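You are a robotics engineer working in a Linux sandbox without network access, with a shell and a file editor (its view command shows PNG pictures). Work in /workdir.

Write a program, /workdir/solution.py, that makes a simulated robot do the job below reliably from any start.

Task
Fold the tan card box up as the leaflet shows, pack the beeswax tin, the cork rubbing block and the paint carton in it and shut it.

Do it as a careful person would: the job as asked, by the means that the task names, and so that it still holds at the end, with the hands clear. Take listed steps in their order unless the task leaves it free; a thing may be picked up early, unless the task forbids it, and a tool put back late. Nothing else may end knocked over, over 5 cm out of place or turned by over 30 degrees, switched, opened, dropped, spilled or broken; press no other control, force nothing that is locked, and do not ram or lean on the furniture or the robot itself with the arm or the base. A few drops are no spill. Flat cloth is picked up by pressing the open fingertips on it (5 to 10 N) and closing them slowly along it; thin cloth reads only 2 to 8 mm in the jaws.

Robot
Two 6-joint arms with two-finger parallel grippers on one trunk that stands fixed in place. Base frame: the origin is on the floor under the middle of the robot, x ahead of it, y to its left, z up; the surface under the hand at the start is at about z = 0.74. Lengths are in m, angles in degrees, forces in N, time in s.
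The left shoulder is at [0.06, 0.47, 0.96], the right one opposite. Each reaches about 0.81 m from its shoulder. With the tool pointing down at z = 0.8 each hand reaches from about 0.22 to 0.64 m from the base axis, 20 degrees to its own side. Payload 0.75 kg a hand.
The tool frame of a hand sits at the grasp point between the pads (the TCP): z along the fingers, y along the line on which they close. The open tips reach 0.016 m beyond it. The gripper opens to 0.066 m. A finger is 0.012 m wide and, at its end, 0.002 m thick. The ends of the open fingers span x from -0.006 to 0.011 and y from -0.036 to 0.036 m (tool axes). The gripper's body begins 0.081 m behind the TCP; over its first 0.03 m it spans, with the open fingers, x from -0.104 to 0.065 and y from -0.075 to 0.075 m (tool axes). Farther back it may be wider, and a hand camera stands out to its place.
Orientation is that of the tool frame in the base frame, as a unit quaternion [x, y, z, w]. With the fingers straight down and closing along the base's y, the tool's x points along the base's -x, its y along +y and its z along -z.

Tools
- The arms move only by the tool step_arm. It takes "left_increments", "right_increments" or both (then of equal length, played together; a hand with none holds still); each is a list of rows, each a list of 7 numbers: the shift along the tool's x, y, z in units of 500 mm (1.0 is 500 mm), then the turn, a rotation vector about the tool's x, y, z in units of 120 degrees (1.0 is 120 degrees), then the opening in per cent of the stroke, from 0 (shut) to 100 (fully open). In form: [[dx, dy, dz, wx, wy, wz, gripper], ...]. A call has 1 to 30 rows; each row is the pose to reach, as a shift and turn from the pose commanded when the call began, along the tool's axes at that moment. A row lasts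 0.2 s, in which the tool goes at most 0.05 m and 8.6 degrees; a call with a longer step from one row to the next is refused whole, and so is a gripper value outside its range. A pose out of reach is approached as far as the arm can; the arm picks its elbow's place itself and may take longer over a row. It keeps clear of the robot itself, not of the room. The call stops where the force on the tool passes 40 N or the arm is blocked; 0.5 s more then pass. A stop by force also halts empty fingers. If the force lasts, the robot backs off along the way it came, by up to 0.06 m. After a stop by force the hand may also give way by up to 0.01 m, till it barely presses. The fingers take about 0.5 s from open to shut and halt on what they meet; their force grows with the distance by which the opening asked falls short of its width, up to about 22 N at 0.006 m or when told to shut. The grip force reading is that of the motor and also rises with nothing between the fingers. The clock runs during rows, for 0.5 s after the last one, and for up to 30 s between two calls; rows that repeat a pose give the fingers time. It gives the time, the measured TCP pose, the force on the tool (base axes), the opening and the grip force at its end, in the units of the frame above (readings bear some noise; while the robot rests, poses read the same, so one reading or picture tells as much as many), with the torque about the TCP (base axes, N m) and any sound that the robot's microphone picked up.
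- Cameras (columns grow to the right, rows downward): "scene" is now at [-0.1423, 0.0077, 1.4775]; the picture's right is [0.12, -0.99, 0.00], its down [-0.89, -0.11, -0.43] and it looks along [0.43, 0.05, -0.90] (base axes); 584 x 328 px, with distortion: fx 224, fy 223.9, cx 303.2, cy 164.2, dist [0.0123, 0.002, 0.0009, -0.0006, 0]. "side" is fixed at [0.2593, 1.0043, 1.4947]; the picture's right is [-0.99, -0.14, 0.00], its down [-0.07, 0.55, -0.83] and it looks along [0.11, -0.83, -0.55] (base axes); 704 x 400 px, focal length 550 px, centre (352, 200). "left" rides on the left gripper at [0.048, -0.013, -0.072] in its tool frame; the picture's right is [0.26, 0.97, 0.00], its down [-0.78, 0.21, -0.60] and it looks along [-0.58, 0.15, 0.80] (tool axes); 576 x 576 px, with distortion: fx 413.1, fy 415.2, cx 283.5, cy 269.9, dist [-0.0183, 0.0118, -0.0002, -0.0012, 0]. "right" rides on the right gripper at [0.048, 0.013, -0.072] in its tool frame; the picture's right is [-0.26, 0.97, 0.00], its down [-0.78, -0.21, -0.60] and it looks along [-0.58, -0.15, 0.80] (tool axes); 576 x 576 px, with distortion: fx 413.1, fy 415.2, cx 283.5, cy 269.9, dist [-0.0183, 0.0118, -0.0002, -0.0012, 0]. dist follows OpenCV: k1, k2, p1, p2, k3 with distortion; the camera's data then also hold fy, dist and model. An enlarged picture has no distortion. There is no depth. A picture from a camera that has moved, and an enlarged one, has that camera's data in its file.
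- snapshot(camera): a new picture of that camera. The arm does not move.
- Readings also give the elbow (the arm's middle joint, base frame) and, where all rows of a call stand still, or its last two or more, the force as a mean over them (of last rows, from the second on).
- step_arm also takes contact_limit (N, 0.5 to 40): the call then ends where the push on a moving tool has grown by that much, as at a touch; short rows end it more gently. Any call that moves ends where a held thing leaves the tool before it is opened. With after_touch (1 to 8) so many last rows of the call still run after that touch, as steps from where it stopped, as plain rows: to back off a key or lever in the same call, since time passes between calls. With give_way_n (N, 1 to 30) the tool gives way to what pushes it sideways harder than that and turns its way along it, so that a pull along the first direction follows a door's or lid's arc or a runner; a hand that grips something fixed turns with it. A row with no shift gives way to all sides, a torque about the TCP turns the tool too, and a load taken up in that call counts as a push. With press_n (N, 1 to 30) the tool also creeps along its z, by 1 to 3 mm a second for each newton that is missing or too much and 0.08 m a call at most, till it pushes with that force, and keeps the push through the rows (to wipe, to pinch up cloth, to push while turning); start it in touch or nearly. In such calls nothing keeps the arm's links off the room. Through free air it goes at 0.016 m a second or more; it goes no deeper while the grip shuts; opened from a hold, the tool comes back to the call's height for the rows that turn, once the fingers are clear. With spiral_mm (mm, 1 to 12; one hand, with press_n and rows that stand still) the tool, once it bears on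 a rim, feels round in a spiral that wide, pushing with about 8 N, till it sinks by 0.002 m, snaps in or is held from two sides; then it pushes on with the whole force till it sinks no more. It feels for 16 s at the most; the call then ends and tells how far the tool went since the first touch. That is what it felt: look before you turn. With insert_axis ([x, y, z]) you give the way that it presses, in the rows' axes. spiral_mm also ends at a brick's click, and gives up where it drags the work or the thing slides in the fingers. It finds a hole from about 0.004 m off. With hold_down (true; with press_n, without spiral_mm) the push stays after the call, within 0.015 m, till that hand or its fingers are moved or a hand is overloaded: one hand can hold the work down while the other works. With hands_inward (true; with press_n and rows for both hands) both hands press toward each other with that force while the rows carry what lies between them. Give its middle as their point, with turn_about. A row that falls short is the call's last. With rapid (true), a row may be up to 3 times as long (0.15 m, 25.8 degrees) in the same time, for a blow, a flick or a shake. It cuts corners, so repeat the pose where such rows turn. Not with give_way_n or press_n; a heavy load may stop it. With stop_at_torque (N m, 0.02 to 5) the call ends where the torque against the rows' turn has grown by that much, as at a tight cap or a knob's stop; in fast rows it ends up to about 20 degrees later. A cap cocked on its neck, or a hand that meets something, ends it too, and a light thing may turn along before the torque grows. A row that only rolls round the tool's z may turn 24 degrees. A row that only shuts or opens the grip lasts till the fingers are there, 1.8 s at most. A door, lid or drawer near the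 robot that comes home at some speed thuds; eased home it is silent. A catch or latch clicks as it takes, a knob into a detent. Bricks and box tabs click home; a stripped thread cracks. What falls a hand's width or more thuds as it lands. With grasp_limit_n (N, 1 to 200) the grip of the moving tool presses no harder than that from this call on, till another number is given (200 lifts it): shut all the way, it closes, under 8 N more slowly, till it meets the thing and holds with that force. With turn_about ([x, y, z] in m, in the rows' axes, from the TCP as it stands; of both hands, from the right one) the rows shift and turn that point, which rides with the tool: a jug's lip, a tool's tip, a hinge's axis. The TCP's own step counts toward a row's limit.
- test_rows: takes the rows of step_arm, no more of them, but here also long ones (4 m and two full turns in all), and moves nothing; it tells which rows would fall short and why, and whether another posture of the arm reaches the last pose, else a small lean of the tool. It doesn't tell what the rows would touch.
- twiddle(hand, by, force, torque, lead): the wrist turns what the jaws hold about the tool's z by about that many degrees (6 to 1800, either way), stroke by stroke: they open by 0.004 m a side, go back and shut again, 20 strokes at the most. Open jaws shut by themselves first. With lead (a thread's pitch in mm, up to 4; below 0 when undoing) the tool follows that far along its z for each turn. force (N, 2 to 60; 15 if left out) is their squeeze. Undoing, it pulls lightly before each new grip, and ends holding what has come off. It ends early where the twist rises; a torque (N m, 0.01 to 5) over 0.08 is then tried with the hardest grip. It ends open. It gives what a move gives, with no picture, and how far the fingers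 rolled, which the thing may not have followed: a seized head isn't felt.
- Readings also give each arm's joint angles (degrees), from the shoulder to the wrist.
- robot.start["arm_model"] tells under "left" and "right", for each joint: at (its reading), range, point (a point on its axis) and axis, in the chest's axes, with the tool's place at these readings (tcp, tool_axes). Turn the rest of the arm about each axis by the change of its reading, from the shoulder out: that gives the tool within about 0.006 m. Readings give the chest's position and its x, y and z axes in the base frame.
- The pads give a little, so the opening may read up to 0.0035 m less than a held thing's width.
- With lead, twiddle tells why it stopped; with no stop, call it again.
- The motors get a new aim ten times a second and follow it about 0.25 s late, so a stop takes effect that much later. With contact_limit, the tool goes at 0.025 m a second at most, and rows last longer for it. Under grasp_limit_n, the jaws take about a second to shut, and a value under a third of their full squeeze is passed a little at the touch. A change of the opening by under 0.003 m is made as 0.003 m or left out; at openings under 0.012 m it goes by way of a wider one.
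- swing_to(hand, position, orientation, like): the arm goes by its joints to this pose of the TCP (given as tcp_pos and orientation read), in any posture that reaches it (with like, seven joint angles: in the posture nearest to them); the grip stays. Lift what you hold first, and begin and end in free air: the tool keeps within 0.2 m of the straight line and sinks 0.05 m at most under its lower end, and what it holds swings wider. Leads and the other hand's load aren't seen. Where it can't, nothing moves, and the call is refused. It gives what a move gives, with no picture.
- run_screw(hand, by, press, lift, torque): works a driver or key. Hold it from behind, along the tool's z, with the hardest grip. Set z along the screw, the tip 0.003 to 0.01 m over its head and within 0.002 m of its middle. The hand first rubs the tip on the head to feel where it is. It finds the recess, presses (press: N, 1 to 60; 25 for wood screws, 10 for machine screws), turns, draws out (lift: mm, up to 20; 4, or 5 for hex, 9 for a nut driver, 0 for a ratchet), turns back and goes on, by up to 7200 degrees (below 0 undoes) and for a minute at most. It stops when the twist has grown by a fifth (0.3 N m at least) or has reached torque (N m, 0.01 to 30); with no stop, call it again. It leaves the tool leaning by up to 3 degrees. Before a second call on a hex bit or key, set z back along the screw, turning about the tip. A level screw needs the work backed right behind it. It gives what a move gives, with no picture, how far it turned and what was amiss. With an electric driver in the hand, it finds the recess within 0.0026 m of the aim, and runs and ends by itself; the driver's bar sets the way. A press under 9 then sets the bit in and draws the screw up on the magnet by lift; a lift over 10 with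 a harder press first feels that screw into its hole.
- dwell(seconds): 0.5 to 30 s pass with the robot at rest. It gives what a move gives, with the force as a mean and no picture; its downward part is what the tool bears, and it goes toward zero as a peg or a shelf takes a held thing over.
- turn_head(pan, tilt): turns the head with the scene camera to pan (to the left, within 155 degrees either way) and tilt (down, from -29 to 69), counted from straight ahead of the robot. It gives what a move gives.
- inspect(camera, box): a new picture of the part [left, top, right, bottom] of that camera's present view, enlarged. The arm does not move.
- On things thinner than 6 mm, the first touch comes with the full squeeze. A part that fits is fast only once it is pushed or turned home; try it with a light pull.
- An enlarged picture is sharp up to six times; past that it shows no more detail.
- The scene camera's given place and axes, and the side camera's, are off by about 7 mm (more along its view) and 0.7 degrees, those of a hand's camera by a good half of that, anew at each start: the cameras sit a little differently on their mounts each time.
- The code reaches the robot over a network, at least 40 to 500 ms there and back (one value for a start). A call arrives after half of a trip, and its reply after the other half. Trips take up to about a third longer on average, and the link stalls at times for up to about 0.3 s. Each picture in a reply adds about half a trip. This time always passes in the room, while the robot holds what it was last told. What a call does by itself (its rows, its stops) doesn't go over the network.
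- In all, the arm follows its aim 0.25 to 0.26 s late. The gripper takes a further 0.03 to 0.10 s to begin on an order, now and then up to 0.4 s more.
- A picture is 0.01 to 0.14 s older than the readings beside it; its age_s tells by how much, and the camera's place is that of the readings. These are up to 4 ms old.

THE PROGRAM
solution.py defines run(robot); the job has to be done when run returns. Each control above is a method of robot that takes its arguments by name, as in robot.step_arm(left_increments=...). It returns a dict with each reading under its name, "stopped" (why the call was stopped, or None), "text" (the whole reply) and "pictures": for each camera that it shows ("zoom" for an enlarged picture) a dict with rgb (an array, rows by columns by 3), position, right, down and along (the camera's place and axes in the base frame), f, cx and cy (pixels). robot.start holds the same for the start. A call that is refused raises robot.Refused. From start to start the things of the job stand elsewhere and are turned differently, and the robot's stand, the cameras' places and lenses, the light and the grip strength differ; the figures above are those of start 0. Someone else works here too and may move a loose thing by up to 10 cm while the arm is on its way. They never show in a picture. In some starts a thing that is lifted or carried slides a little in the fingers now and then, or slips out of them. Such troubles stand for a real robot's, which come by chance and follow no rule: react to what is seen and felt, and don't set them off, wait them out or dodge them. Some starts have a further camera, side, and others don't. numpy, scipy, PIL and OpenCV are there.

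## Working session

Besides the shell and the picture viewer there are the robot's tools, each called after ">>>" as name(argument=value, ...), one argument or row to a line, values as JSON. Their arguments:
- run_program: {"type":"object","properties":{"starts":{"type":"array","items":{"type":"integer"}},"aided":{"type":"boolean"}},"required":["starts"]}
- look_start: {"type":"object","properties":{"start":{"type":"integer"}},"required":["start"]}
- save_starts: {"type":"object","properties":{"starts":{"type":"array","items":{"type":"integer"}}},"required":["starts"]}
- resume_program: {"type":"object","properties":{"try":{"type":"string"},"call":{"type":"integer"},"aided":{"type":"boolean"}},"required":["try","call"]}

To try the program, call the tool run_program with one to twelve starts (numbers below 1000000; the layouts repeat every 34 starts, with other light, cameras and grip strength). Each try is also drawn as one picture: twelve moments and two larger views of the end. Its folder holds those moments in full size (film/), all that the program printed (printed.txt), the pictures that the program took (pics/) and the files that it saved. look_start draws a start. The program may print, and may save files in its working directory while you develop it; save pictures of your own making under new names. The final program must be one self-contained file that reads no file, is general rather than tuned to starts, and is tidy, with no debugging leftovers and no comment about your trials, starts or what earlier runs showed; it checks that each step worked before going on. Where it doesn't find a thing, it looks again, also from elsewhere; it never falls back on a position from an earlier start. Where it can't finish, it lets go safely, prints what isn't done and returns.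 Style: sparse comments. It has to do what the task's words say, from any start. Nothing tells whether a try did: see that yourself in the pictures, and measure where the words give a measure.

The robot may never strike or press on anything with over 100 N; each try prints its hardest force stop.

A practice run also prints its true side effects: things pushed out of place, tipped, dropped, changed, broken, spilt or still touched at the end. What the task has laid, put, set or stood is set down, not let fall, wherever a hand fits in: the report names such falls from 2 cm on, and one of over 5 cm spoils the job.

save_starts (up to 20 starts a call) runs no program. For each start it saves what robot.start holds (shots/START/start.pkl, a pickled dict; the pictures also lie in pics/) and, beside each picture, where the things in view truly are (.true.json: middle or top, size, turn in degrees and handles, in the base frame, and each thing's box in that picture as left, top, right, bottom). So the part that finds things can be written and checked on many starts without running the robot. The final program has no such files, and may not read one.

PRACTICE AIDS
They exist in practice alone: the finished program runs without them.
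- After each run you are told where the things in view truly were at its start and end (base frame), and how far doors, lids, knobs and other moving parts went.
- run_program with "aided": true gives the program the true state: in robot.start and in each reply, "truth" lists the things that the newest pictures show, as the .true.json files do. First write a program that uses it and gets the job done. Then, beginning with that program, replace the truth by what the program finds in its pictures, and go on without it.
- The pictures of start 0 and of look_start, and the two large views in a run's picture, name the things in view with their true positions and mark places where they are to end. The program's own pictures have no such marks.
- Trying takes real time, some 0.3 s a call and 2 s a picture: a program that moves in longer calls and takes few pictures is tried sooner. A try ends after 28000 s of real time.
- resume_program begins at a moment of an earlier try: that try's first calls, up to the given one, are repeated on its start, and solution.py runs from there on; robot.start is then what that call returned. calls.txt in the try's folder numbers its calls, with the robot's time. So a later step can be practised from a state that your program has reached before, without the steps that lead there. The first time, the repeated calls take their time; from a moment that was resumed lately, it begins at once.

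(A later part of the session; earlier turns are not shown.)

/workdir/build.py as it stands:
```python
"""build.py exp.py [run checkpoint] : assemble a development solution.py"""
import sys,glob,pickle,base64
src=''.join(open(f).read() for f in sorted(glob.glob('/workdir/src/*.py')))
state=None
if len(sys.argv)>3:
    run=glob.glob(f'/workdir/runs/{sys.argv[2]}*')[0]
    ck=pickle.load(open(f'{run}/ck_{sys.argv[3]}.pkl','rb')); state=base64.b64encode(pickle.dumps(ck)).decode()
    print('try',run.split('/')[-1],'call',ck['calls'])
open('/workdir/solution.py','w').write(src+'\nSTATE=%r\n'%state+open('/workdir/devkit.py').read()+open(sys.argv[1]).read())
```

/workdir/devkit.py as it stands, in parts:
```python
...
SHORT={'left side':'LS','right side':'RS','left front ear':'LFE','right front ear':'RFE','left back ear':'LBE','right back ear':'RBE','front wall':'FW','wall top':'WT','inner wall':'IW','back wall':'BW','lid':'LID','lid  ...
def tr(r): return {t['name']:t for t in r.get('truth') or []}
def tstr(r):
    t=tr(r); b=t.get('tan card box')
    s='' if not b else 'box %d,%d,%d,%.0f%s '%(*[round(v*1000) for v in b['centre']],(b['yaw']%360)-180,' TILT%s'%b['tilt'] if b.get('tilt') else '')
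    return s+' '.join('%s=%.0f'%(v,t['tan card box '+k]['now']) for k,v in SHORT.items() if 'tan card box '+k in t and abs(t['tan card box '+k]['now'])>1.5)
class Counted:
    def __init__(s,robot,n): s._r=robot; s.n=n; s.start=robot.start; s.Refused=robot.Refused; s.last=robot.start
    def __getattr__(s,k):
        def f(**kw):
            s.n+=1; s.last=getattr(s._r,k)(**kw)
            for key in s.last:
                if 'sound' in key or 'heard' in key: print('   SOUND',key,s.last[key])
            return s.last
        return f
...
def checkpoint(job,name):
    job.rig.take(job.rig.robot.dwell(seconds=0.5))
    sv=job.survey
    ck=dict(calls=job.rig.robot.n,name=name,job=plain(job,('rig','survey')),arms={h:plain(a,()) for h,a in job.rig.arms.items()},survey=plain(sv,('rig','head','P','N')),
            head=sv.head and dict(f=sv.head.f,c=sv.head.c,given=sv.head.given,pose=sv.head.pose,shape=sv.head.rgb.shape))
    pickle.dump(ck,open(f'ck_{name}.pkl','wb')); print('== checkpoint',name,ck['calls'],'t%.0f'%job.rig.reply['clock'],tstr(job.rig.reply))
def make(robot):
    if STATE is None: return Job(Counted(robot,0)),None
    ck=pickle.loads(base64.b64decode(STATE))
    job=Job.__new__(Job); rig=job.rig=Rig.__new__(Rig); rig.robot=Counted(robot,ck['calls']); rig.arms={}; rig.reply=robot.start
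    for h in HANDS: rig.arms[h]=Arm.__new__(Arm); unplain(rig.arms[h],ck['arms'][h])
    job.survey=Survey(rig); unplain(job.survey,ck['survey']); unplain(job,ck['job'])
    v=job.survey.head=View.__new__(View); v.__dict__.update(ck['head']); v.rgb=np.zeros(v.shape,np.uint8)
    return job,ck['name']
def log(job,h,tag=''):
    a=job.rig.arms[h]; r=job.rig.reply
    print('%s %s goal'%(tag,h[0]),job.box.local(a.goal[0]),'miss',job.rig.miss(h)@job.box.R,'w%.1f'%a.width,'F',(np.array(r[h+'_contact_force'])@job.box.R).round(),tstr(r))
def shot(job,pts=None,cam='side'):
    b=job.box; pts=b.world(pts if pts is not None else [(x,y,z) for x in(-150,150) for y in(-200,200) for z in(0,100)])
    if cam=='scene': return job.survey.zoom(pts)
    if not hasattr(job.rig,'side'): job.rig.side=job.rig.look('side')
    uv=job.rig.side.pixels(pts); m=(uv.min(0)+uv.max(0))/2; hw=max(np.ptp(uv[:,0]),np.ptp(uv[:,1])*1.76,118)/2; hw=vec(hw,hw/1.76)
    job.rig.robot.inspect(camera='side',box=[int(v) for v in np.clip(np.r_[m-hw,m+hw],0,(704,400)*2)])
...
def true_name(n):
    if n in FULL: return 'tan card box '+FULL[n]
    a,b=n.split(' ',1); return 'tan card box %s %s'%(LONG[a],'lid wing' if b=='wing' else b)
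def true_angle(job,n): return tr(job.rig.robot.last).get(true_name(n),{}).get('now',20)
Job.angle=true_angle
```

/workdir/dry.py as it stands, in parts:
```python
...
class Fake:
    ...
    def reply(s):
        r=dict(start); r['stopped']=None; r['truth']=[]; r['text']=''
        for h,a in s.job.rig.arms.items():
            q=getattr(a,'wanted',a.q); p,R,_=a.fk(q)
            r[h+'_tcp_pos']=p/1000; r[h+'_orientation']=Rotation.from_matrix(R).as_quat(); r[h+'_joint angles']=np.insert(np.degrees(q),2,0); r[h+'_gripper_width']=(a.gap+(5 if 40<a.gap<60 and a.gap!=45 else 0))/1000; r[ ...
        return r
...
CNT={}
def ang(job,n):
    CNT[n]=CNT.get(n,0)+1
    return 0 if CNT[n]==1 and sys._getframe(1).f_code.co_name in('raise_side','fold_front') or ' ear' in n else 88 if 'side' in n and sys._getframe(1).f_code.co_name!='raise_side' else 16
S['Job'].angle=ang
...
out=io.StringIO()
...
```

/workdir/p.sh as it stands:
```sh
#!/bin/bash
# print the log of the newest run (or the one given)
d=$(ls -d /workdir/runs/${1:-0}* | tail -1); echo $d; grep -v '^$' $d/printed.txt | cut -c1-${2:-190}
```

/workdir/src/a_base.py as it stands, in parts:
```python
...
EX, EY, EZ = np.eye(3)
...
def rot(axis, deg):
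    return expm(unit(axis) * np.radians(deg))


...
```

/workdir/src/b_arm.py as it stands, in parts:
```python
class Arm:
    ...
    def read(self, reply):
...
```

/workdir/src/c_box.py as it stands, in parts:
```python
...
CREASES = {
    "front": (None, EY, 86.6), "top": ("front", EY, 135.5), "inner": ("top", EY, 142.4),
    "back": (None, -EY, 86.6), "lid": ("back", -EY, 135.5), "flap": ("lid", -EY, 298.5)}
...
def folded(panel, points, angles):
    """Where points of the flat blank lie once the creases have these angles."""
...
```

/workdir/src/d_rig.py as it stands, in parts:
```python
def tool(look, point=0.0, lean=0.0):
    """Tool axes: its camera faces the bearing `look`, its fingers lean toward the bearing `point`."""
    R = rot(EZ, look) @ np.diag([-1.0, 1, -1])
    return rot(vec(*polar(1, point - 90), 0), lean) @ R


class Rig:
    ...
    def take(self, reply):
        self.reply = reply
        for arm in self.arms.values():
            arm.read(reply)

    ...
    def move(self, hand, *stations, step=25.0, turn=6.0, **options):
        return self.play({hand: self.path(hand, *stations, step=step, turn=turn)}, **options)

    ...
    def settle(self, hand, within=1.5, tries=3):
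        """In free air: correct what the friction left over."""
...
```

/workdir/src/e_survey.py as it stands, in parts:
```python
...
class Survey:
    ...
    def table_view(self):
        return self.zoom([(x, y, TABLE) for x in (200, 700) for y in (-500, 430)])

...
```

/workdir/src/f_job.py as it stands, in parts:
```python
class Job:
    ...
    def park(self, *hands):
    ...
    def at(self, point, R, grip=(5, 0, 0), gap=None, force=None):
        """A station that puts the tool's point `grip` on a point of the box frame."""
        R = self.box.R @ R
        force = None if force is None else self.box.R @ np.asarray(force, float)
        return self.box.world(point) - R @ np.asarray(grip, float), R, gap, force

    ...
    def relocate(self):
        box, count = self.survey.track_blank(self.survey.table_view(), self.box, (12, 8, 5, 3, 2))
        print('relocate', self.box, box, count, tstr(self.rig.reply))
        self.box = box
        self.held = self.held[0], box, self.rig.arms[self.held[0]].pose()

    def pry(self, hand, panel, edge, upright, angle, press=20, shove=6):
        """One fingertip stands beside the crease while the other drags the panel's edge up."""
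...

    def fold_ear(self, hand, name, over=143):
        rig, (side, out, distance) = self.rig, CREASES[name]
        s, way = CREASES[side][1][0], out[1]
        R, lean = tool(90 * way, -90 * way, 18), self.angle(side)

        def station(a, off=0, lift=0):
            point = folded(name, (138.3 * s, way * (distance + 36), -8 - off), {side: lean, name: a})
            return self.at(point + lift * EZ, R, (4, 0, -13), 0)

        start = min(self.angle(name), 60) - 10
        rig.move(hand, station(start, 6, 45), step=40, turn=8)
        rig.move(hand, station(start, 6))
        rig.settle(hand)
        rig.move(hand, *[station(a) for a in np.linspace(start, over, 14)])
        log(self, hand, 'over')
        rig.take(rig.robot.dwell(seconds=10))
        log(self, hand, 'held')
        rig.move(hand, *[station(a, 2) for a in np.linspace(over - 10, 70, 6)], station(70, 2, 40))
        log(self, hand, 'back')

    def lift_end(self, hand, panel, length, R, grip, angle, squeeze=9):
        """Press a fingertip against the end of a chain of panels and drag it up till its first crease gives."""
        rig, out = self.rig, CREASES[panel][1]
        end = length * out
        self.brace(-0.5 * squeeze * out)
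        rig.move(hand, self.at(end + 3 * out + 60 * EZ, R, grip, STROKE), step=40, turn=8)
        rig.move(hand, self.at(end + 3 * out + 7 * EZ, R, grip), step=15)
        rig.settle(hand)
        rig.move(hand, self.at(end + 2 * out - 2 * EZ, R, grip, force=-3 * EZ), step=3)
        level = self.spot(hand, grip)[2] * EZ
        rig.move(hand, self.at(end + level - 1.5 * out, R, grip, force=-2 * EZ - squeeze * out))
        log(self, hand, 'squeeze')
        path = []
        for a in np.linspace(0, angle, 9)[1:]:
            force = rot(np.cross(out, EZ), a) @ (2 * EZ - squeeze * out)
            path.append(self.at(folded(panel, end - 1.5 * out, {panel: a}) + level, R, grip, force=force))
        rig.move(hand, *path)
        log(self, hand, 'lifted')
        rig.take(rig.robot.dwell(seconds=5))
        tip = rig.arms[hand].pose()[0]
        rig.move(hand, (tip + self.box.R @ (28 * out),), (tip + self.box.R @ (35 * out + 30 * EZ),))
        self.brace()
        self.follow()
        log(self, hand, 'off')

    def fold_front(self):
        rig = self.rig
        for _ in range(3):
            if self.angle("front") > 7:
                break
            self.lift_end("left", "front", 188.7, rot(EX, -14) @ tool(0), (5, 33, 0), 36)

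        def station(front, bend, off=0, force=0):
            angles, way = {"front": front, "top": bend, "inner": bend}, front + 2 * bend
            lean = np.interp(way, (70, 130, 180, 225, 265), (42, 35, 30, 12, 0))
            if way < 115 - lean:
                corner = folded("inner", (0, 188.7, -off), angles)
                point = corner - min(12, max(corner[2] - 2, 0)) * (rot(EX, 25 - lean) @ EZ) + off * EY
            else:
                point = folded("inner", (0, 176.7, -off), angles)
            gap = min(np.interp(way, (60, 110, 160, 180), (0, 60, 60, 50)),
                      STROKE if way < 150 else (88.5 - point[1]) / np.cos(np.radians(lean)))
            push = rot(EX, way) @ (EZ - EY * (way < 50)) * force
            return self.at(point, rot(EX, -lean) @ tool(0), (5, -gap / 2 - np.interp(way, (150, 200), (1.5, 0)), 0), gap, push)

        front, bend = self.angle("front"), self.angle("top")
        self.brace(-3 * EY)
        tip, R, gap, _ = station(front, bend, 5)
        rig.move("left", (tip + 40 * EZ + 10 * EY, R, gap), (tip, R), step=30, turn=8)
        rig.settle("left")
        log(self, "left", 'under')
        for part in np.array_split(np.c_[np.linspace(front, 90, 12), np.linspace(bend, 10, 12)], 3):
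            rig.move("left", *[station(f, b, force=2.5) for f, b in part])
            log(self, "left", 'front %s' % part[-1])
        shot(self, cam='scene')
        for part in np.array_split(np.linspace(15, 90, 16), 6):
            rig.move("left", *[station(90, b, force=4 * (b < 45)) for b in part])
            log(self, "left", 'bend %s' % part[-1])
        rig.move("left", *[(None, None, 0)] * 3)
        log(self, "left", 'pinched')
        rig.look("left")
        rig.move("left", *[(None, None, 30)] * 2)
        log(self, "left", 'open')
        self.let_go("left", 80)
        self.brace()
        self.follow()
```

```bash
cd /workdir && ./p.sh 029 | cut -c1-200 | head -22
```

```text
/workdir/runs/029_start7
 r goal [  0. -40.   2.] miss [-2.5 -1.7  1.6] w45.0 F [-6. -9. 22.] box 380,46,741,1 
outer [-143.2   60.5    0.3] l goal [-109.9   65.     0.6] miss [-0.4  0.4  2.2] w65.9 F [-5.  7. 13.] box 380,46,741,1 
shut ff13 [-80.5  60.8   2.8] [-139.9   60.8    0.2] l goal [-109.8   65.     0.8] miss [-0.4  0.8  0.7] w59.5 F [-10.   7.  20.] box 380,47,741,1 
up g57.7 ff10 l goal [-104.8   65.    16.6] miss [-2.4  0.4  0.4] w52.5 F [-20.  14.  25.] box 380,46,741,1 RS=37
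off l goal [-131.7   65.1   71.9] miss [ 1.2 -2.1 -1.6] w65.8 F [ 6. -9. -3.] box 381,46,741,0 RS=17
under l goal [-109.2   60.     3.4] miss [ 1.1 -0.   0.1] w65.3 F [-2.  4.  5.] box 381,46,741,0 RS=17
over l goal [-31.7  60.   34.4] miss [-1.3 -0.6  2.3] w65.9 F [-10.   8.  11.] box 382,46,741,0 RS=136 RFE=-2 RBE=-2
held l goal [-31.7  60.   34.4] miss [ 0.8 -0.8  0.5] w65.9 F [-8.  5.  8.] box 382,46,741,0 RS=140 RFE=-12 RBE=-12
back l goal [-76.7  59.1  83.3] miss [-0.3 -0.1 -0.9] w65.8 F [-1.  1. -6.] box 382,46,741,0 RS=83
== checkpoint near 69 t129 box 382,46,741,0 RS=83
outer [143.2  59.7  -0.1] l goal [109.9  65.    0.6] miss [ 0.4 -0.2  1.8] w65.3 F [-11.  11.  10.] box 382,46,741,0 RS=83
shut ff10 [83.2 60.4  3. ] [141.7  60.6   0.6] l goal [109.8  65.    0.4] miss [2.7 0.5 1.4] w58.6 F [19. -6. 16.] box 382,46,741,0 RS=83
up g57.7 ff0 l goal [104.8  65.   16.2] miss [ 0.4  2.6 -0.4] w49.3 F [16. -7. 14.] box 380,46,741,1 RS=83
off l goal [129.4  67.6  70.7] miss [-0.8  0.9 -2.8] w65.9 F [-13.  11.   0.] box 380,47,741,1 RS=83
outer [142.2  59.6  -0.1] l goal [109.9  65.    0.6] miss [-0.6 -0.6  1.8] w65.1 F [ 8. -5. 14.] box 381,47,741,1 RS=83
shut ff16 [78.6 60.1  3.1] [139.1  60.3   0.3] l goal [109.8  65.    0.4] miss [-0.9  0.2  1.3] w60.6 F [ 6.  1. 18.] box 380,47,741,1 RS=83
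up g57.7 ff6 l goal [104.8  65.   16.2] miss [0.9 1.5 0. ] w51.7 F [16. -7. 13.] box 379,47,741,2 LS=35 RS=83
off l goal [130.3  66.9  71.4] miss [-0.6  0.1 -1.1] w65.4 F [-14.  12.   0.] box 379,47,741,2 LS=16 RS=83
under l goal [109.   60.   10.7] miss [-0.1 -0.4 -0.6] w65.4 F [-18.  11.   3.] box 379,47,741,2 LS=16 RS=83
over l goal [31.7 60.  34.4] miss [ 2. -1.  4.] w65.6 F [14. -9.  2.] box 379,47,741,2 LS=130 RS=83
held l goal [31.7 60.  34.4] miss [ 0.4 -0.7  3.7] w65.9 F [ 6. -2. -0.] box 379,47,741,2 LS=132 RS=83
```

View /workdir/runs/029_start7/film.png

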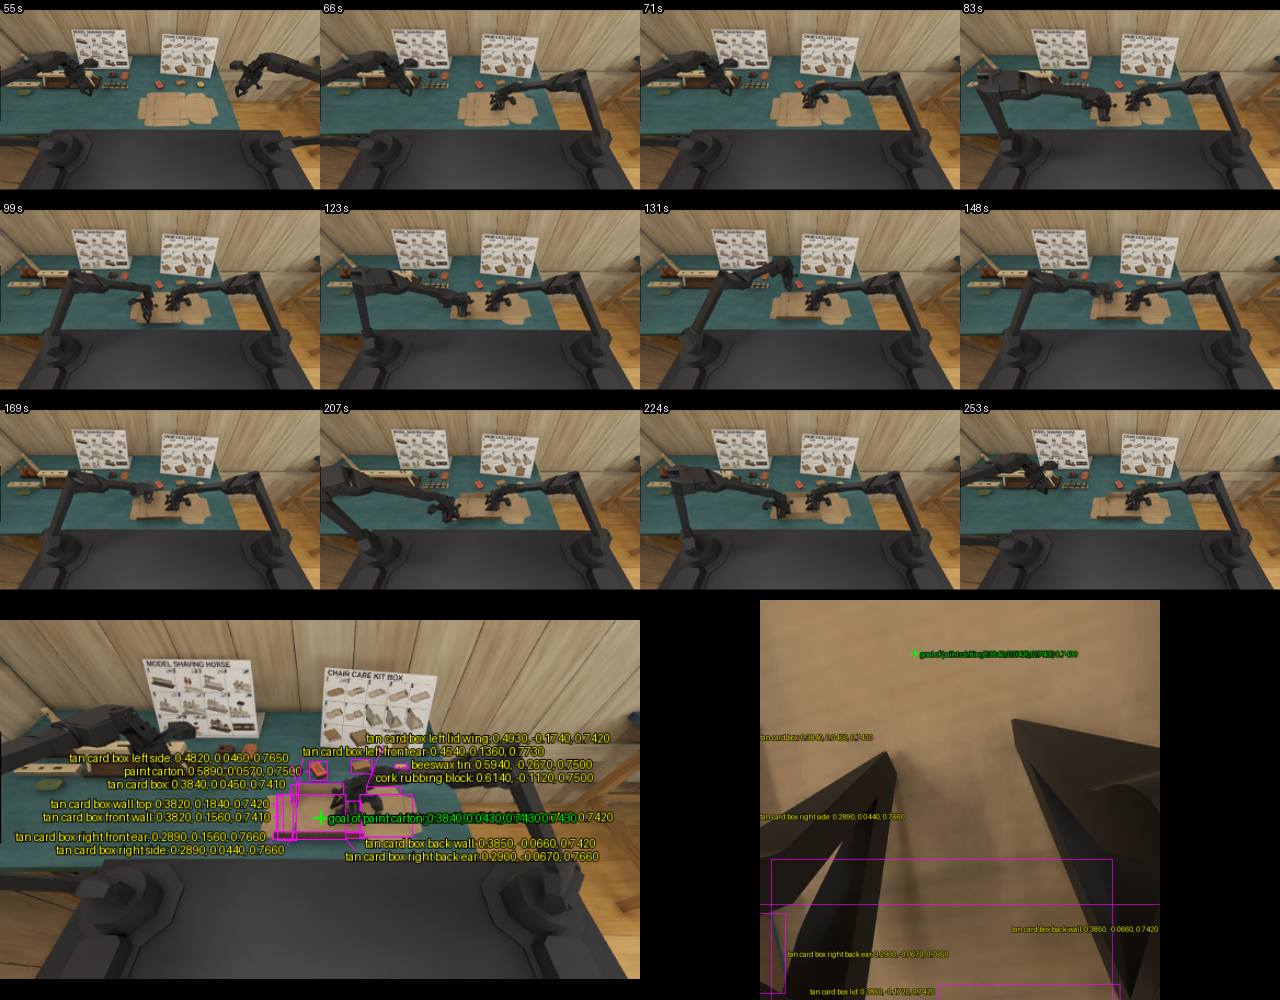

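```bash
cd /workdir && python3 - <<'E'
s=open('src/f_job.py').read()
a=s.index('    def fold_ear('); b=s.index('    def lift_end(')
s=s[:a]+'''    def fold_ear(self, hand, name, over=146):
        """Push low on the ear, so that it folds and its side does not."""
        rig, (side, out, distance) = self.rig, CREASES[name]
        s, way, gap = CREASES[side][1][0], out[1], 40
        upright, slope = tool(90 * way, -90 * way, 18), self.angle(side)

        def station(a, off=0, lift=0):
            point = folded(name, (106 * s, way * (distance + 44), -off), {side: slope, name: a})
            lean = np.interp(a, (60, 130), (95 - slope if s > 0 else 7, -10))
            point[2] = 15 + lift + 6 * (lean < 0) * -lean / 10
            return self.at(point, rot(EY, s * lean) @ upright, (10, -s * way * gap / 2, 0), gap)

        start = min(self.angle(name), 60) - 3
        rig.move(hand, station(start, 10, 55), step=40, turn=8)
        rig.move(hand, station(start, 10))
        rig.settle(hand)
        for part in np.array_split(np.linspace(start, over, 15), 3):
            rig.move(hand, *[station(a) for a in part])
            log(self, hand, 'a%d' % part[-1])
        rig.take(rig.robot.dwell(seconds=10))
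        log(self, hand, 'held')
        rig.move(hand, *[station(a, 3) for a in np.linspace(over - 10, 75, 6)], station(75, 3, 55))
        log(self, hand, 'back')

'''+s[b:]
open('src/f_job.py','w').write(s)
E
cat > exp.py <<'E'
def experiment(job,at):
    rig=job.rig
    job.survey.table_view()
    job.fold_ear('left','near front ear'); job.fold_ear('left','far front ear'); job.park('left'); job.relocate(); checkpoint(job,'ears')
    job.fold_front(); job.park('left'); job.relocate(); checkpoint(job,'front')
E
python3 build.py exp.py 029 sides && python3 dry.py 7
```

```text
try 029_start7 call 102
dry ok, 29 lines
```

>>> resume_program(
  try="029_start7",
  call=102,
  aided=true,
)

```text
start 7: the program ran to its end; ended at 332 s after 75 calls; force stops 0; side effects: kit is still touched; picture: runs/030_start7/film.png
truly, at the start (base frame, m): tan card box middle [0.382, -0.002, 0.741], turned -179.0 degrees; beeswax tin middle [0.594, -0.267, 0.75], turned 9.0 degrees; tan card box inside top [0.382, -0.004, 0.743], turned -179.0 degrees; cork rubbing block middle [0.614, -0.112, 0.75], turned 108.0 degrees; paint carton middle [0.589, 0.057, 0.75], turned -151.0 degrees; tan card box front wall middle [0.38, 0.109, 0.741], turned to -0.0 degrees (shut 90.0, open 0.0); tan card box wall top middle [0.38, 0.137, 0.741], turned to -0.0 degrees (shut 90.0, open 0.0); tan card box right front ear middle [0.264, 0.108, 0.741], turned to -0.0 degrees (shut 90.0, open 0.0); tan card box right side middle [0.266, -0.005, 0.741], turned to 0.0 degrees (shut 90.0, open 0.0); tan card box inner wall middle [0.379, 0.164, 0.741], turned to -0.0 degrees (shut 90.0, open 0.0); tan card box left front ear middle [0.496, 0.112, 0.741], turned to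 -0.0 degrees (shut 90.0, open 0.0); tan card box left side middle [0.499, 0.0, 0.741], turned to 0.0 degrees (shut 90.0, open 0.0); tan card box back wall middle [0.385, -0.114, 0.741], turned to -0.0 degrees (shut 90.0, open 0.0); tan card box right lid wing middle [0.281, -0.225, 0.741], turned to 0.0 degrees (shut 90.0, open 0.0); tan card box right back ear middle [0.269, -0.115, 0.741], turned to 0.0 degrees (shut 90.0, open 0.0); tan card box lid middle [0.387, -0.22, 0.741], turned to 0.0 degrees (shut 90.0, open 0.0)
truly, at the end (base frame, m): tan card box middle [0.379, 0.047, 0.741], turned -178.0 degrees; beeswax tin middle [0.594, -0.267, 0.75], turned 9.0 degrees; tan card box inside top [0.379, 0.045, 0.743], turned -178.0 degrees; cork rubbing block middle [0.614, -0.112, 0.75], turned 108.0 degrees; paint carton middle [0.589, 0.057, 0.75], turned -151.0 degrees; tan card box back wall middle [0.382, -0.064, 0.742], turned to 0.2 degrees (shut 90.0, open 0.0); tan card box right side middle [0.282, 0.044, 0.765], turned to 75.3 degrees (shut 90.0, open 0.0); tan card box left side middle [0.478, 0.05, 0.765], turned to 72.3 degrees (shut 90.0, open 0.0); tan card box right back ear middle [0.285, -0.067, 0.765], turned to -0.2 degrees (shut 90.0, open 0.0); tan card box left back ear middle [0.481, -0.061, 0.765], turned to -0.1 degrees (shut 90.0, open 0.0); tan card box left front ear middle [0.448, 0.134, 0.774], turned to 86.4 degrees (shut 90.0, open 0.0); tan card box right front ear middle [0.307, 0.131, 0.773], turned to 84.0 degrees (shut 90.0, open 0.0); tan card box front wall middle [0.376, 0.158, 0.741], turned to -0.0 degrees (shut 90.0, open 0.0); tan card box lid middle [0.385, -0.17, 0.742], turned to -0.2 degrees (shut 90.0, open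 0.0); tan card box wall top middle [0.375, 0.186, 0.742], turned to 2.4 degrees (shut 90.0, open 0.0); tan card box left lid wing middle [0.492, -0.171, 0.742], turned to -0.0 degrees (shut 90.0, open 0.0)
truly, parts that move: tan card box front wall turns from 90 (shut) to 0 (open) degrees: -0 at the start, -0 to 1.1 on the way, -0 at the end; tan card box wall top turns from 90 (shut) to 0 (open) degrees: -0 at the start, -0.1 to 2.4 on the way, 2.4 at the end; tan card box right front ear turns from 90 (shut) to 0 (open) degrees: -0 at the start, -11.6 to 141.8 on the way, 84 at the end; tan card box right side turns from 90 (shut) to 0 (open) degrees: 0 at the start, 0 to 140.1 on the way, 75.3 at the end; tan card box inner wall turns from 90 (shut) to 0 (open) degrees: -0 at the start, -1.4 to -0 on the way, -0.4 at the end; tan card box left front ear turns from 90 (shut) to 0 (open) degrees: -0 at the start, -0.1 to 145.7 on the way, 86.4 at the end; tan card box left side turns from 90 (shut) to 0 (open) degrees: 0 at the start, 0 to 132.3 on the way, 72.3 at the end; tan card box back wall turns from 90 (shut) to 0 (open) degrees: -0 at the start, -0 to 0.3 on the way, 0.2 at the end
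6.2 F [-7.  6.  3.] box 379,47,741,2 LS=72 RS=75 LFE=86 RFE=84 WT=2
bend 55.0 l goal [ 5.  68.4 35.9] miss [ 2.  -1.3 -2. ] w43.2 F [-8.  7.  2.] box 379,47,741,2 LS=72 RS=75 LFE=86 RFE=84 WT=2
bend 70.0 l goal [ 5.  72.7 24.5] miss [ 1.9 -2.3 -2.5] w32.3 F [-8.  8.  2.] box 379,47,741,2 LS=72 RS=75 LFE=86 RFE=84 WT=2
bend 80.0 l goal [ 5.  77.6 19. ] miss [ 1.4 -2.8 -2.8] w21.6 F [-7. 10.  2.] box 379,47,741,2 LS=72 RS=75 LFE=86 RFE=84 WT=2
bend 90.0 l goal [ 5.  83.4 16.1] miss [ 1.7 -2.  -2.3] w9.8 F [-7. 10.  2.] box 379,47,741,2 LS=72 RS=75 LFE=86 RFE=84 WT=2
pinched l goal [ 5.  83.4 16.1] miss [ 1.9 -2.2 -1.6] w0.0 F [ 1. -0. -5.] box 379,47,741,2 LS=72 RS=75 LFE=86 RFE=84 WT=2
open l goal [ 5.  83.4 16.1] miss [ 1.8 -1.6 -0.7] w30.1 F [ 6. -6. -5.] box 379,47,741,2 LS=72 RS=75 LFE=86 RFE=84 WT=2
relocate (381.0, 40.0, 1.7 deg) (381.6, 40.0, 1.2 deg) 219 box 379,47,741,2 LS=72 RS=75 LFE=86 RFE=84 WT=2
== checkpoint front 177 t332 box 379,47,741,2 LS=72 RS=75 LFE=86 RFE=84 WT=2
```

```bash
cd /workdir && ./p.sh | cut -c1-200
```

```text
/workdir/runs/030_start7
a39 l goal [-46.5 127.7  14.4] miss [-1.   2.2 -1.3] w39.7 F [-8.  7.  3.] box 379,47,741,2 LS=79 RS=83 RFE=34
a92 l goal [-29.6  92.2  12.1] miss [ 0.   1.9 -1.4] w39.7 F [-7.  7.  3.] box 379,47,741,2 LS=79 RS=83 RFE=87
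a146 l goal [-48.5  57.2  14.5] miss [ 2.   2.4 -0.6] w39.5 F [-7.  9.  2.] box 379,47,741,2 LS=78 RS=75 RFE=141
held l goal [-48.5  57.2  14.5] miss [ 2.1  0.3 -0.3] w39.5 F [-3.  4.  1.] box 379,47,741,2 LS=78 RS=75 RFE=142
back l goal [-32.1 108.5  68.1] miss [-1.1  1.  -2.4] w39.5 F [-1.  1. -6.] box 379,47,741,2 LS=78 RS=75 RFE=84
a39 l goal [ 48.  127.7  17.7] miss [ 1.4  1.8 -0.7] w39.7 F [12. -4. -4.] box 379,47,741,2 LS=79 RS=75 LFE=34 RFE=84
a92 l goal [31.1 92.2 13.3] miss [1.6 1.1 0.5] w39.7 F [ 9. -6. -7.] box 379,47,741,2 LS=79 RS=75 LFE=88 RFE=84
a146 l goal [49.9 57.2 14.5] miss [-0.2  2.2 -0.6] w39.5 F [-8.  9.  4.] box 379,47,741,2 LS=73 RS=75 LFE=143 RFE=84
held l goal [49.9 57.2 14.5] miss [ 1.2  0.6 -0.1] w39.5 F [-3.  4.  2.] box 379,47,741,2 LS=72 RS=75 LFE=146 RFE=84
back l goal [ 33.7 108.5  70.7] miss [ 1.   1.5 -1.1] w39.5 F [-2.  1. -6.] box 379,47,741,2 LS=72 RS=75 LFE=86 RFE=84
relocate (381.6, 40.2, 1.7 deg) (380.8, 40.0, 1.8 deg) 215 box 379,47,741,2 LS=72 RS=75 LFE=86 RFE=84
== checkpoint ears 124 t256 box 379,47,741,2 LS=72 RS=75 LFE=86 RFE=84
squeeze l goal [  5.  155.2   8.8] miss [0.2 0.8 0. ] w65.9 F [-14.  25.  11.] box 379,47,741,2 LS=72 RS=75 LFE=86 RFE=84
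lifted l goal [  5.  136.8  68.3] miss [-2.1 -8.  -1.9] w65.4 F [-2.  2. -6.] box 379,47,741,2 LS=72 RS=75 LFE=86 RFE=84
off l goal [  2.5 162.1  99.1] miss [ 2.1 -1.2 -0.2] w65.4 F [ 3. -1. -5.] box 379,47,741,2 LS=72 RS=75 LFE=86 RFE=84
squeeze l goal [  5.  155.2   9.1] miss [ 0.5  0.5 -0.1] w65.9 F [-14.  19.   8.] box 379,47,741,2 LS=72 RS=75 LFE=86 RFE=84
lifted l goal [  5.  136.8  68.5] miss [-2.6 -8.1 -0.8] w65.4 F [-1.  2. -6.] box 379,47,741,2 LS=72 RS=75 LFE=86 RFE=84
off l goal [  3.7 161.9 100.3] miss [0.  0.7 0.3] w65.4 F [ 2. -2. -5.] box 379,47,741,2 LS=72 RS=75 LFE=86 RFE=84
squeeze l goal [  5.  155.2   8.9] miss [ 0.4  0.2 -0.1] w65.9 F [-13.  22.  11.] box 379,47,741,2 LS=72 RS=75 LFE=86 RFE=84
lifted l goal [  5.  136.8  68.4] miss [-3.6 -7.9 -0.8] w65.4 F [-2.  2. -6.] box 379,47,741,2 LS=72 RS=75 LFE=86 RFE=84
off l goal [  3.4 162.7 100.4] miss [ 0.5  1.8 -0.2] w65.4 F [-1.  0. -7.] box 379,47,741,2 LS=72 RS=75 LFE=86 RFE=84
under l goal [  5.  195.1  -3.6] miss [-0.4 -3.1  5.4] w0.0 F [-15.  13.  26.] box 379,47,741,2 LS=72 RS=75 LFE=86 RFE=84
front [24.5  3.7] l goal [  5.  174.8  35.9] miss [ 0.1 -4.9 -1.5] w0.0 F [-3.  1. -6.] box 379,47,741,2 LS=72 RS=75 LFE=86 RFE=84 WT=2
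front [57.3  6.9] l goal [  5.  135.1  75.2] miss [ 2.8 -3.5  0.6] w12.8 F [-2.  2. -6.] box 379,47,741,2 LS=72 RS=75 LFE=86 RFE=84 WT=2
front [90. 10.] l goal [  5.  100.1  70.8] miss [ 0.9 -2.3 -1.5] w60.2 F [-7.  5.  2.] box 379,47,741,2 LS=72 RS=75 LFE=86 RFE=84 WT=2
bend 25.0 l goal [ 5.  84.5 62.2] miss [ 0.1 -1.8 -2.8] w60.2 F [-8.  6.  2.] box 379,47,741,2 LS=72 RS=75 LFE=86 RFE=84 WT=2
bend 40.0 l goal [ 5.  69.3 50.7] miss [ 1.5  0.7 -6.4] w46.2 F [-7.  6.  3.] box 379,47,741,2 LS=72 RS=75 LFE=86 RFE=84 WT=2
bend 55.0 l goal [ 5.  68.4 35.9] miss [ 2.  -1.3 -2. ] w43.2 F [-8.  7.  2.] box 379,47,741,2 LS=72 RS=75 LFE=86 RFE=84 WT=2
bend 70.0 l goal [ 5.  72.7 24.5] miss [ 1.9 -2.3 -2.5] w32.3 F [-8.  8.  2.] box 379,47,741,2 LS=72 RS=75 LFE=86 RFE=84 WT=2
bend 80.0 l goal [ 5.  77.6 19. ] miss [ 1.4 -2.8 -2.8] w21.6 F [-7. 10.  2.] box 379,47,741,2 LS=72 RS=75 LFE=86 RFE=84 WT=2
bend 90.0 l goal [ 5.  83.4 16.1] miss [ 1.7 -2.  -2.3] w9.8 F [-7. 10.  2.] box 379,47,741,2 LS=72 RS=75 LFE=86 RFE=84 WT=2
pinched l goal [ 5.  83.4 16.1] miss [ 1.9 -2.2 -1.6] w0.0 F [ 1. -0. -5.] box 379,47,741,2 LS=72 RS=75 LFE=86 RFE=84 WT=2
open l goal [ 5.  83.4 16.1] miss [ 1.8 -1.6 -0.7] w30.1 F [ 6. -6. -5.] box 379,47,741,2 LS=72 RS=75 LFE=86 RFE=84 WT=2
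relocate (381.0, 40.0, 1.7 deg) (381.6, 40.0, 1.2 deg) 219 box 379,47,741,2 LS=72 RS=75 LFE=86 RFE=84 WT=2
== checkpoint front 177 t332 box 379,47,741,2 LS=72 RS=75 LFE=86 RFE=84 WT=2
```

```bash
cd /workdir && ls shots/7/pics shots/4/pics | tr '\n' ' ' && python3 - <<'E'
s=open('src/f_job.py').read()
a=s.index('    def lift_end('); b=s.index('    def fold_front(')
s=s[:a]+s[b:]
s=s.replace('''            if self.angle("front") > 7:
                break
            self.lift_end("left", "front", 188.7, rot(EX, -14) @ tool(0), (5, 33, 0), 36)
''','''            if self.angle("top") + self.angle("inner") + 2 * self.angle("front") > 7:
                break
            self.pry("left", "top", (0, 188.7), tool(0), 40)
''')
s=s.replace('''front, bend = self.angle("front"), self.angle("top")''','''front, bend = self.angle("front"), (self.angle("top") + self.angle("inner")) / 2''')
s=s.replace("np.linspace(bend, 10, 12)], 3)","np.linspace(bend, 15, 12)], 3)")
s=s.replace("np.array_split(np.linspace(15, 90, 16), 6)","np.array_split(np.linspace(20, 90, 15), 5)")
s=s.replace("        shot(self, cam='scene')\n","")
s=s.replace("            log(self, \"left\", 'bend %s' % part[-1])\n","            log(self, \"left\", 'bend %s' % part[-1])\n            shot(self, [(x, y, z) for x in (-120, 120) for y in (0, 130) for z in (0, 110)], cam='scene')\n")
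open('src/f_job.py','w').write(s)
s=open('dry.py').read()
s=s.replace("return 0 if CNT[n]==1","return 0 if CNT[n]==1")
open('dry.py','w').write(s)
E
cat > exp.py <<'E'
def experiment(job,at):
    rig=job.rig
    job.survey.table_view()
    job.fold_front(); job.park('left'); job.relocate(); checkpoint(job,'front')
E
python3 build.py exp.py 030 ears && python3 dry.py 7
```

```text
shots/4/pics: 000_left.json 000_left.png 000_left.true.json 000_right.json 000_right.png 000_right.true.json 000_scene.json 000_scene.png 000_scene.true.json 000_side.json 000_side.png 000_side.true.json  shots/7/pics: 000_left.json 000_left.png 000_left.true.json 000_right.json 000_right.png 000_right.true.json 000_scene.json 000_scene.png 000_scene.true.json 000_side.json 000_side.png 000_side.true.json try 030_start7 call 124
dry ok, 17 lines
```

>>> resume_program(
  try="030_start7",
  call=124,
  aided=true,
)

```text
start 7: the program ran to its end; ended at 283 s after 27 calls; force stops 0; side effects: kit is still touched; picture: runs/031_start7/film.png
truly, at the start (base frame, m): tan card box middle [0.382, -0.002, 0.741], turned -179.0 degrees; beeswax tin middle [0.594, -0.267, 0.75], turned 9.0 degrees; tan card box inside top [0.382, -0.004, 0.743], turned -179.0 degrees; cork rubbing block middle [0.614, -0.112, 0.75], turned 108.0 degrees; paint carton middle [0.589, 0.057, 0.75], turned -151.0 degrees; tan card box front wall middle [0.38, 0.109, 0.741], turned to -0.0 degrees (shut 90.0, open 0.0); tan card box wall top middle [0.38, 0.137, 0.741], turned to -0.0 degrees (shut 90.0, open 0.0); tan card box right front ear middle [0.264, 0.108, 0.741], turned to -0.0 degrees (shut 90.0, open 0.0); tan card box right side middle [0.266, -0.005, 0.741], turned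 to 0.0 degrees (shut 90.0, open 0.0); tan card box inner wall middle [0.379, 0.164, 0.741], turned to -0.0 degrees (shut 90.0, open 0.0); tan card box left front ear middle [0.496, 0.112, 0.741], turned to -0.0 degrees (shut 90.0, open 0.0); tan card box left side middle [0.499, 0.0, 0.741], turned to 0.0 degrees (shut 90.0, open 0.0); tan card box back wall middle [0.385, -0.114, 0.741], turned to -0.0 degrees (shut 90.0, open 0.0); tan card box right lid wing middle [0.281, -0.225, 0.741], turned to 0.0 degrees (shut 90.0, open 0.0); tan card box right back ear middle [0.269, -0.115, 0.741], turned to 0.0 degrees (shut 90.0, open 0.0); tan card box lid middle [0.387, -0.22, 0.741], turned to 0.0 degrees (shut 90.0, open 0.0)
truly, at the end (base frame, m): tan card box middle [0.379, 0.047, 0.741], turned -178.0 degrees; beeswax tin middle [0.594, -0.267, 0.75], turned 9.0 degrees; tan card box inside top [0.379, 0.046, 0.743], turned -178.0 degrees; cork rubbing block middle [0.614, -0.112, 0.75], turned 108.0 degrees; paint carton middle [0.589, 0.057, 0.75], turned -151.0 degrees; tan card box back wall middle [0.383, -0.064, 0.742], turned to 0.2 degrees (shut 90.0, open 0.0); tan card box right side middle [0.281, 0.044, 0.765], turned to 75.3 degrees (shut 90.0, open 0.0); tan card box left side middle [0.478, 0.051, 0.765], turned to 72.3 degrees (shut 90.0, open 0.0); tan card box right back ear middle [0.285, -0.067, 0.765], turned to -0.2 degrees (shut 90.0, open 0.0); tan card box left back ear middle [0.482, -0.059, 0.765], turned to -0.1 degrees (shut 90.0, open 0.0); tan card box left front ear middle [0.446, 0.135, 0.774], turned to 86.4 degrees (shut 90.0, open 0.0); tan card box right front ear middle [0.306, 0.131, 0.773], turned to 84.1 degrees (shut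 90.0, open 0.0); tan card box front wall middle [0.374, 0.159, 0.742], turned to 0.0 degrees (shut 90.0, open 0.0); tan card box lid middle [0.387, -0.17, 0.742], turned to -0.2 degrees (shut 90.0, open 0.0); tan card box wall top middle [0.373, 0.186, 0.742], turned to -0.1 degrees (shut 90.0, open 0.0); tan card box left lid wing middle [0.493, -0.169, 0.742], turned to -0.0 degrees (shut 90.0, open 0.0)
truly, parts that move: tan card box front wall turns from 90 (shut) to 0 (open) degrees: -0 at the start, -0 to 0.2 on the way, 0 at the end; tan card box wall top turns from 90 (shut) to 0 (open) degrees: -0 at the start, -0.1 to -0 on the way, -0.1 at the end; tan card box right front ear turns from 90 (shut) to 0 (open) degrees: -0 at the start, -0.2 to 141.8 on the way, 84.1 at the end; tan card box right side turns from 90 (shut) to 0 (open) degrees: 0 at the start, 0 to 83.1 on the way, 75.3 at the end; tan card box inner wall turns from 90 (shut) to 0 (open) degrees: -0 at the start, -0.1 to -0 on the way, -0.1 at the end; tan card box left front ear turns from 90 (shut) to 0 (open) degrees: -0 at the start, -0.1 to 145.7 on the way, 86.4 at the end; tan card box left side turns from 90 (shut) to 0 (open) degrees: 0 at the start, 0 to 78.6 on the way, 72.3 at the end; tan card box back wall turns from 90 (shut) to 0 (open) degrees: -0 at the start, -0 to 0.2 on the way, 0.2 at the end
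30.0 l goal [ 5.  72.6 62.9] miss [-2.1  1.1 -2.1] w40.5 F [-6.  6.  2.] box 379,47,741,2 LS=72 RS=75 LFE=86 RFE=84
bend 45.0 l goal [ 5.  68.5 44.6] miss [1.2 1.6 0.2] w46.1 F [-7.  7.  3.] box 379,47,741,2 LS=72 RS=75 LFE=86 RFE=84
bend 60.0 l goal [ 5.  69.3 31.8] miss [1.1 0.5 0.9] w40.2 F [-7.  8.  2.] box 379,47,741,2 LS=72 RS=75 LFE=86 RFE=84
bend 75.0 l goal [ 5.  75.  21.5] miss [ 2.2 -0.1  0.3] w27.5 F [-8.  9.  2.] box 379,47,741,2 LS=72 RS=75 LFE=86 RFE=84
bend 90.0 l goal [ 5.  83.4 16.1] miss [2.5 0.5 0.4] w10.7 F [-8. 10.  3.] box 379,47,741,2 LS=72 RS=75 LFE=86 RFE=84
pinched l goal [ 5.  83.4 16.1] miss [ 3.1 -0.7  0.5] w0.0 F [-6.  8.  3.] box 379,47,741,2 LS=72 RS=75 LFE=86 RFE=84
open l goal [ 5.  83.4 16.1] miss [ 2.7 -1.2  0.4] w30.1 F [-4.  5.  2.] box 379,47,741,2 LS=72 RS=75 LFE=86 RFE=84
relocate (381.0, 40.4, 1.9 deg) (381.0, 40.3, 1.9 deg) 215 box 379,47,741,2 LS=72 RS=75 LFE=86 RFE=84
== checkpoint front 151 t283 box 379,47,741,2 LS=72 RS=75 LFE=86 RFE=84
```

```bash
cd /workdir && ./p.sh | cut -c1-200 | head -12
```

```text
/workdir/runs/031_start7
under l goal [  5.  191.    1.5] miss [ 0.7 -1.4  0.6] w0.0 F [ 0. -2.  1.] box 379,47,741,2 LS=72 RS=75 LFE=86 RFE=84
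front [24.7 11.3] l goal [  5.  166.7  46.5] miss [-2.1 -3.1 -0.3] w0.0 F [-1.  1. -6.] box 379,47,741,2 LS=72 RS=75 LFE=86 RFE=84
front [57.3 13.2] l goal [  5.  132.5  72.9] miss [-0.5 -1.8  0.4] w28.0 F [-2.  2. -7.] box 379,47,741,2 LS=72 RS=75 LFE=86 RFE=84
front [90. 15.] l goal [ 5.  94.4 68.9] miss [-2.  -0.8  0.2] w59.5 F [-7.  4.  3.] box 379,47,741,2 LS=72 RS=75 LFE=86 RFE=84
bend 30.0 l goal [ 5.  72.6 62.9] miss [-2.1  1.1 -2.1] w40.5 F [-6.  6.  2.] box 379,47,741,2 LS=72 RS=75 LFE=86 RFE=84
bend 45.0 l goal [ 5.  68.5 44.6] miss [1.2 1.6 0.2] w46.1 F [-7.  7.  3.] box 379,47,741,2 LS=72 RS=75 LFE=86 RFE=84
bend 60.0 l goal [ 5.  69.3 31.8] miss [1.1 0.5 0.9] w40.2 F [-7.  8.  2.] box 379,47,741,2 LS=72 RS=75 LFE=86 RFE=84
bend 75.0 l goal [ 5.  75.  21.5] miss [ 2.2 -0.1  0.3] w27.5 F [-8.  9.  2.] box 379,47,741,2 LS=72 RS=75 LFE=86 RFE=84
bend 90.0 l goal [ 5.  83.4 16.1] miss [2.5 0.5 0.4] w10.7 F [-8. 10.  3.] box 379,47,741,2 LS=72 RS=75 LFE=86 RFE=84
pinched l goal [ 5.  83.4 16.1] miss [ 3.1 -0.7  0.5] w0.0 F [-6.  8.  3.] box 379,47,741,2 LS=72 RS=75 LFE=86 RFE=84
open l goal [ 5.  83.4 16.1] miss [ 2.7 -1.2  0.4] w30.1 F [-4.  5.  2.] box 379,47,741,2 LS=72 RS=75 LFE=86 RFE=84
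```

```bash
cd /workdir && python3 - <<'E'
s=open('devkit.py').read()
s=s.replace("s.n+=1; s.last=getattr(s._r,k)(**kw)","s.n+=1; s.last=getattr(s._r,k)(**kw); KNOWN.update(tr(s.last))")
s=s.replace("class Counted:","KNOWN={}\nclass Counted:")
s=s.replace("def true_angle(job,n): return tr(job.rig.robot.last).get(true_name(n),{}).get('now',20)","def true_angle(job,n): return KNOWN.get(true_name(n),{}).get('now',0)")
s=s.replace("ck=dict(calls=job.rig.robot.n,","ck=dict(known=KNOWN,calls=job.rig.robot.n,")
s=s.replace("    job=Job.__new__(Job);","    KNOWN.update(ck.get('known',{})); job=Job.__new__(Job);")
s=s.replace('''def tstr(r):
    t=tr(r); b=t.get('tan card box')
    s='' if not b else 'box %d,%d,%d,%.0f%s '%(*[round(v*1000) for v in b['centre']],(b['yaw']%360)-180,' TILT%s'%b['tilt'] if b.get('tilt') else '')
    return s+' '.join('%s=%.0f'%(v,t['tan card box '+k]['now']) for k,v in SHORT.items() if 'tan card box '+k in t and abs(t['tan card box '+k]['now'])>1.5)''','''SAID={}
def tstr(r,full=False):
    t=tr(r); b=t.get('tan card box'); d={}
    if b: d['box']='%d,%d,%d,%.0f%s'%(*[round(v*1000) for v in b['centre']],(b['yaw']%360)-180,' TILT%s'%b['tilt'] if b.get('tilt') else '')
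    d.update({v:'%d'%round(t['tan card box '+k]['now']) for k,v in SHORT.items() if 'tan card box '+k in t})
    out=' '.join('%s=%s'%(k,v) for k,v in d.items() if (v!='0' if full else SAID.get(k,'0')!=v)); SAID.update(d)
    return out''')
s=s.replace("'t%.0f'%job.rig.reply['clock'],tstr(job.rig.reply))","'t%.0f'%job.rig.reply['clock'],tstr(job.rig.reply,True))")
open('devkit.py','w').write(s)
E
python3 build.py exp.py 030 ears && python3 dry.py 7; python3 -c "
import json
d=json.load(open('shots/7/pics/000_scene.true.json')); print(len(d), [t['name'] for t in (d if isinstance(d,list) else d['things'])])"
```

```text
try 030_start7 call 124
dry ok, 17 lines
2 ['tan card box', 'beeswax tin', 'tan card box inside', 'cork rubbing block', 'paint carton', 'tan card box front wall', 'tan card box wall top', 'tan card box right front ear', 'tan card box right side', 'tan card box inner wall', 'tan card box left front ear', 'tan card box left side', 'tan card box back wall', 'tan card box right lid wing', 'tan card box right back ear', 'tan card box lid']
```

>>> resume_program(
  try="030_start7",
  call=124,
  aided=true,
)

```text
start 7: the program ran to its end; ended at 291 s after 23 calls; force stops 1, the hardest at 40 N; side effects: kit is still touched; kit inner is still touched; picture: runs/032_start7/film.png
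truly, at the start (base frame, m): tan card box middle [0.382, -0.002, 0.741], turned -179.0 degrees; beeswax tin middle [0.594, -0.267, 0.75], turned 9.0 degrees; tan card box inside top [0.382, -0.004, 0.743], turned -179.0 degrees; cork rubbing block middle [0.614, -0.112, 0.75], turned 108.0 degrees; paint carton middle [0.589, 0.057, 0.75], turned -151.0 degrees; tan card box front wall middle [0.38, 0.109, 0.741], turned to -0.0 degrees (shut 90.0, open 0.0); tan card box wall top middle [0.38, 0.137, 0.741], turned to -0.0 degrees (shut 90.0, open 0.0); tan card box right front ear middle [0.264, 0.108, 0.741], turned to -0.0 degrees (shut 90.0, open 0.0); tan card box right side middle [0.266, -0.005, 0.741], turned to 0.0 degrees (shut 90.0, open 0.0); tan card box inner wall middle [0.379, 0.164, 0.741], turned to -0.0 degrees (shut 90.0, open 0.0); tan card box left front ear middle [0.496, 0.112, 0.741], turned to -0.0 degrees (shut 90.0, open 0.0); tan card box left side middle [0.499, 0.0, 0.741], turned to 0.0 degrees (shut 90.0, open 0.0); tan card box back wall middle [0.385, -0.114, 0.741], turned to -0.0 degrees (shut 90.0, open 0.0); tan card box right lid wing middle [0.281, -0.225, 0.741], turned to 0.0 degrees (shut 90.0, open 0.0); tan card box right back ear middle [0.269, -0.115, 0.741], turned to 0.0 degrees (shut 90.0, open 0.0); tan card box lid middle [0.387, -0.22, 0.741], turned to 0.0 degrees (shut 90.0, open 0.0)
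truly, at the end (base frame, m): tan card box middle [0.38, 0.046, 0.741], turned -178.0 degrees; beeswax tin middle [0.594, -0.267, 0.75], turned 9.0 degrees; tan card box inside top [0.38, 0.045, 0.743], turned -178.0 degrees; cork rubbing block middle [0.614, -0.112, 0.75], turned 108.0 degrees; paint carton middle [0.589, 0.057, 0.75], turned -151.0 degrees; tan card box wall top middle [0.378, 0.12, 0.792], turned to 38.7 degrees (shut 90.0, open 0.0); tan card box inner wall middle [0.379, 0.093, 0.797], turned to 29.8 degrees (shut 90.0, open 0.0); tan card box front wall middle [0.378, 0.128, 0.766], turned to 102.7 degrees (shut 90.0, open 0.0); tan card box back wall middle [0.383, -0.065, 0.742], turned to 0.1 degrees (shut 90.0, open 0.0); tan card box left front ear middle [0.462, 0.109, 0.771], turned to 142.6 degrees (shut 90.0, open 0.0); tan card box right front ear middle [0.296, 0.105, 0.771], turned to 140.9 degrees (shut 90.0, open 0.0); tan card box left side middle [0.48, 0.049, 0.765], turned to 70.5 degrees (shut 90.0, open 0.0); tan card box right side middle [0.28, 0.044, 0.765], turned to 70.0 degrees (shut 90.0, open 0.0); tan card box left back ear middle [0.483, -0.062, 0.765], turned to -0.1 degrees (shut 90.0, open 0.0); tan card box right back ear middle [0.283, -0.067, 0.764], turned to -0.2 degrees (shut 90.0, open 0.0); tan card box lid middle [0.386, -0.171, 0.742], turned to -0.2 degrees (shut 90.0, open 0.0)
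truly, parts that move: tan card box front wall turns from 90 (shut) to 0 (open) degrees: -0 at the start, -0.2 to 102.7 on the way, 102.7 at the end; tan card box wall top turns from 90 (shut) to 0 (open) degrees: -0 at the start, -0.1 to 38.7 on the way, 38.7 at the end; tan card box right front ear turns from 90 (shut) to 0 (open) degrees: -0 at the start, -0 to 144 on the way, 140.9 at the end; tan card box right side turns from 90 (shut) to 0 (open) degrees: 0 at the start, 0 to 75.3 on the way, 70 at the end; tan card box inner wall turns from 90 (shut) to 0 (open) degrees: -0 at the start, -0.1 to 32 on the way, 29.8 at the end; tan card box left front ear turns from 90 (shut) to 0 (open) degrees: -0 at the start, -0 to 142.8 on the way, 142.6 at the end; tan card box left side turns from 90 (shut) to 0 (open) degrees: 0 at the start, 0 to 72.3 on the way, 70.5 at the end; tan card box back wall turns from 90 (shut) to 0 (open) degrees: -0 at the start, -0 to 0.2 on the way, 0.1 at the end
front(); job.park('left'); job.relocate(); checkpoint(job,'front')
    ~~~~~~~~~~~~~~^^
  File "solution.py", line 760, in fold_front
    rig.move("left", *[station(90, b, force=4 * (b < 45)) for b in part])
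    ~~~~~~~~^^^^^^^^^^^^^^^^^^^^^^^^^^^^^^^^^^^^^^^^^^^^^^^^^^^^^^^^^^^^^
  File "solution.py", line 359, in move
    return self.play({hand: self.path(hand, *stations, step=step, turn=turn)}, **options)
           ~~~~~~~~~^^^^^^^^^^^^^^^^^^^^^^^^^^^^^^^^^^^^^^^^^^^^^^^^^^^^^^^^^^^^^^^^^^^^^
  File "solution.py", line 356, in play
    return self.send(aims, **options)
           ~~~~~~~~~^^^^^^^^^^^^^^^^^
  File "solution.py", line 836, in send
    q0={h:self.arms[h].q.copy() for h in aims}; ok=_send(self,aims,**o)
                                                   ~~~~~^^^^^^^^^^^^^^^
  File "solution.py", line 349, in send
    raise Stopped(self.reply["stopped"][:90])
<run_path>.Stopped: stopped in row 3 (left hand): the force on the tool passed its limit at 40 N (the readings
```

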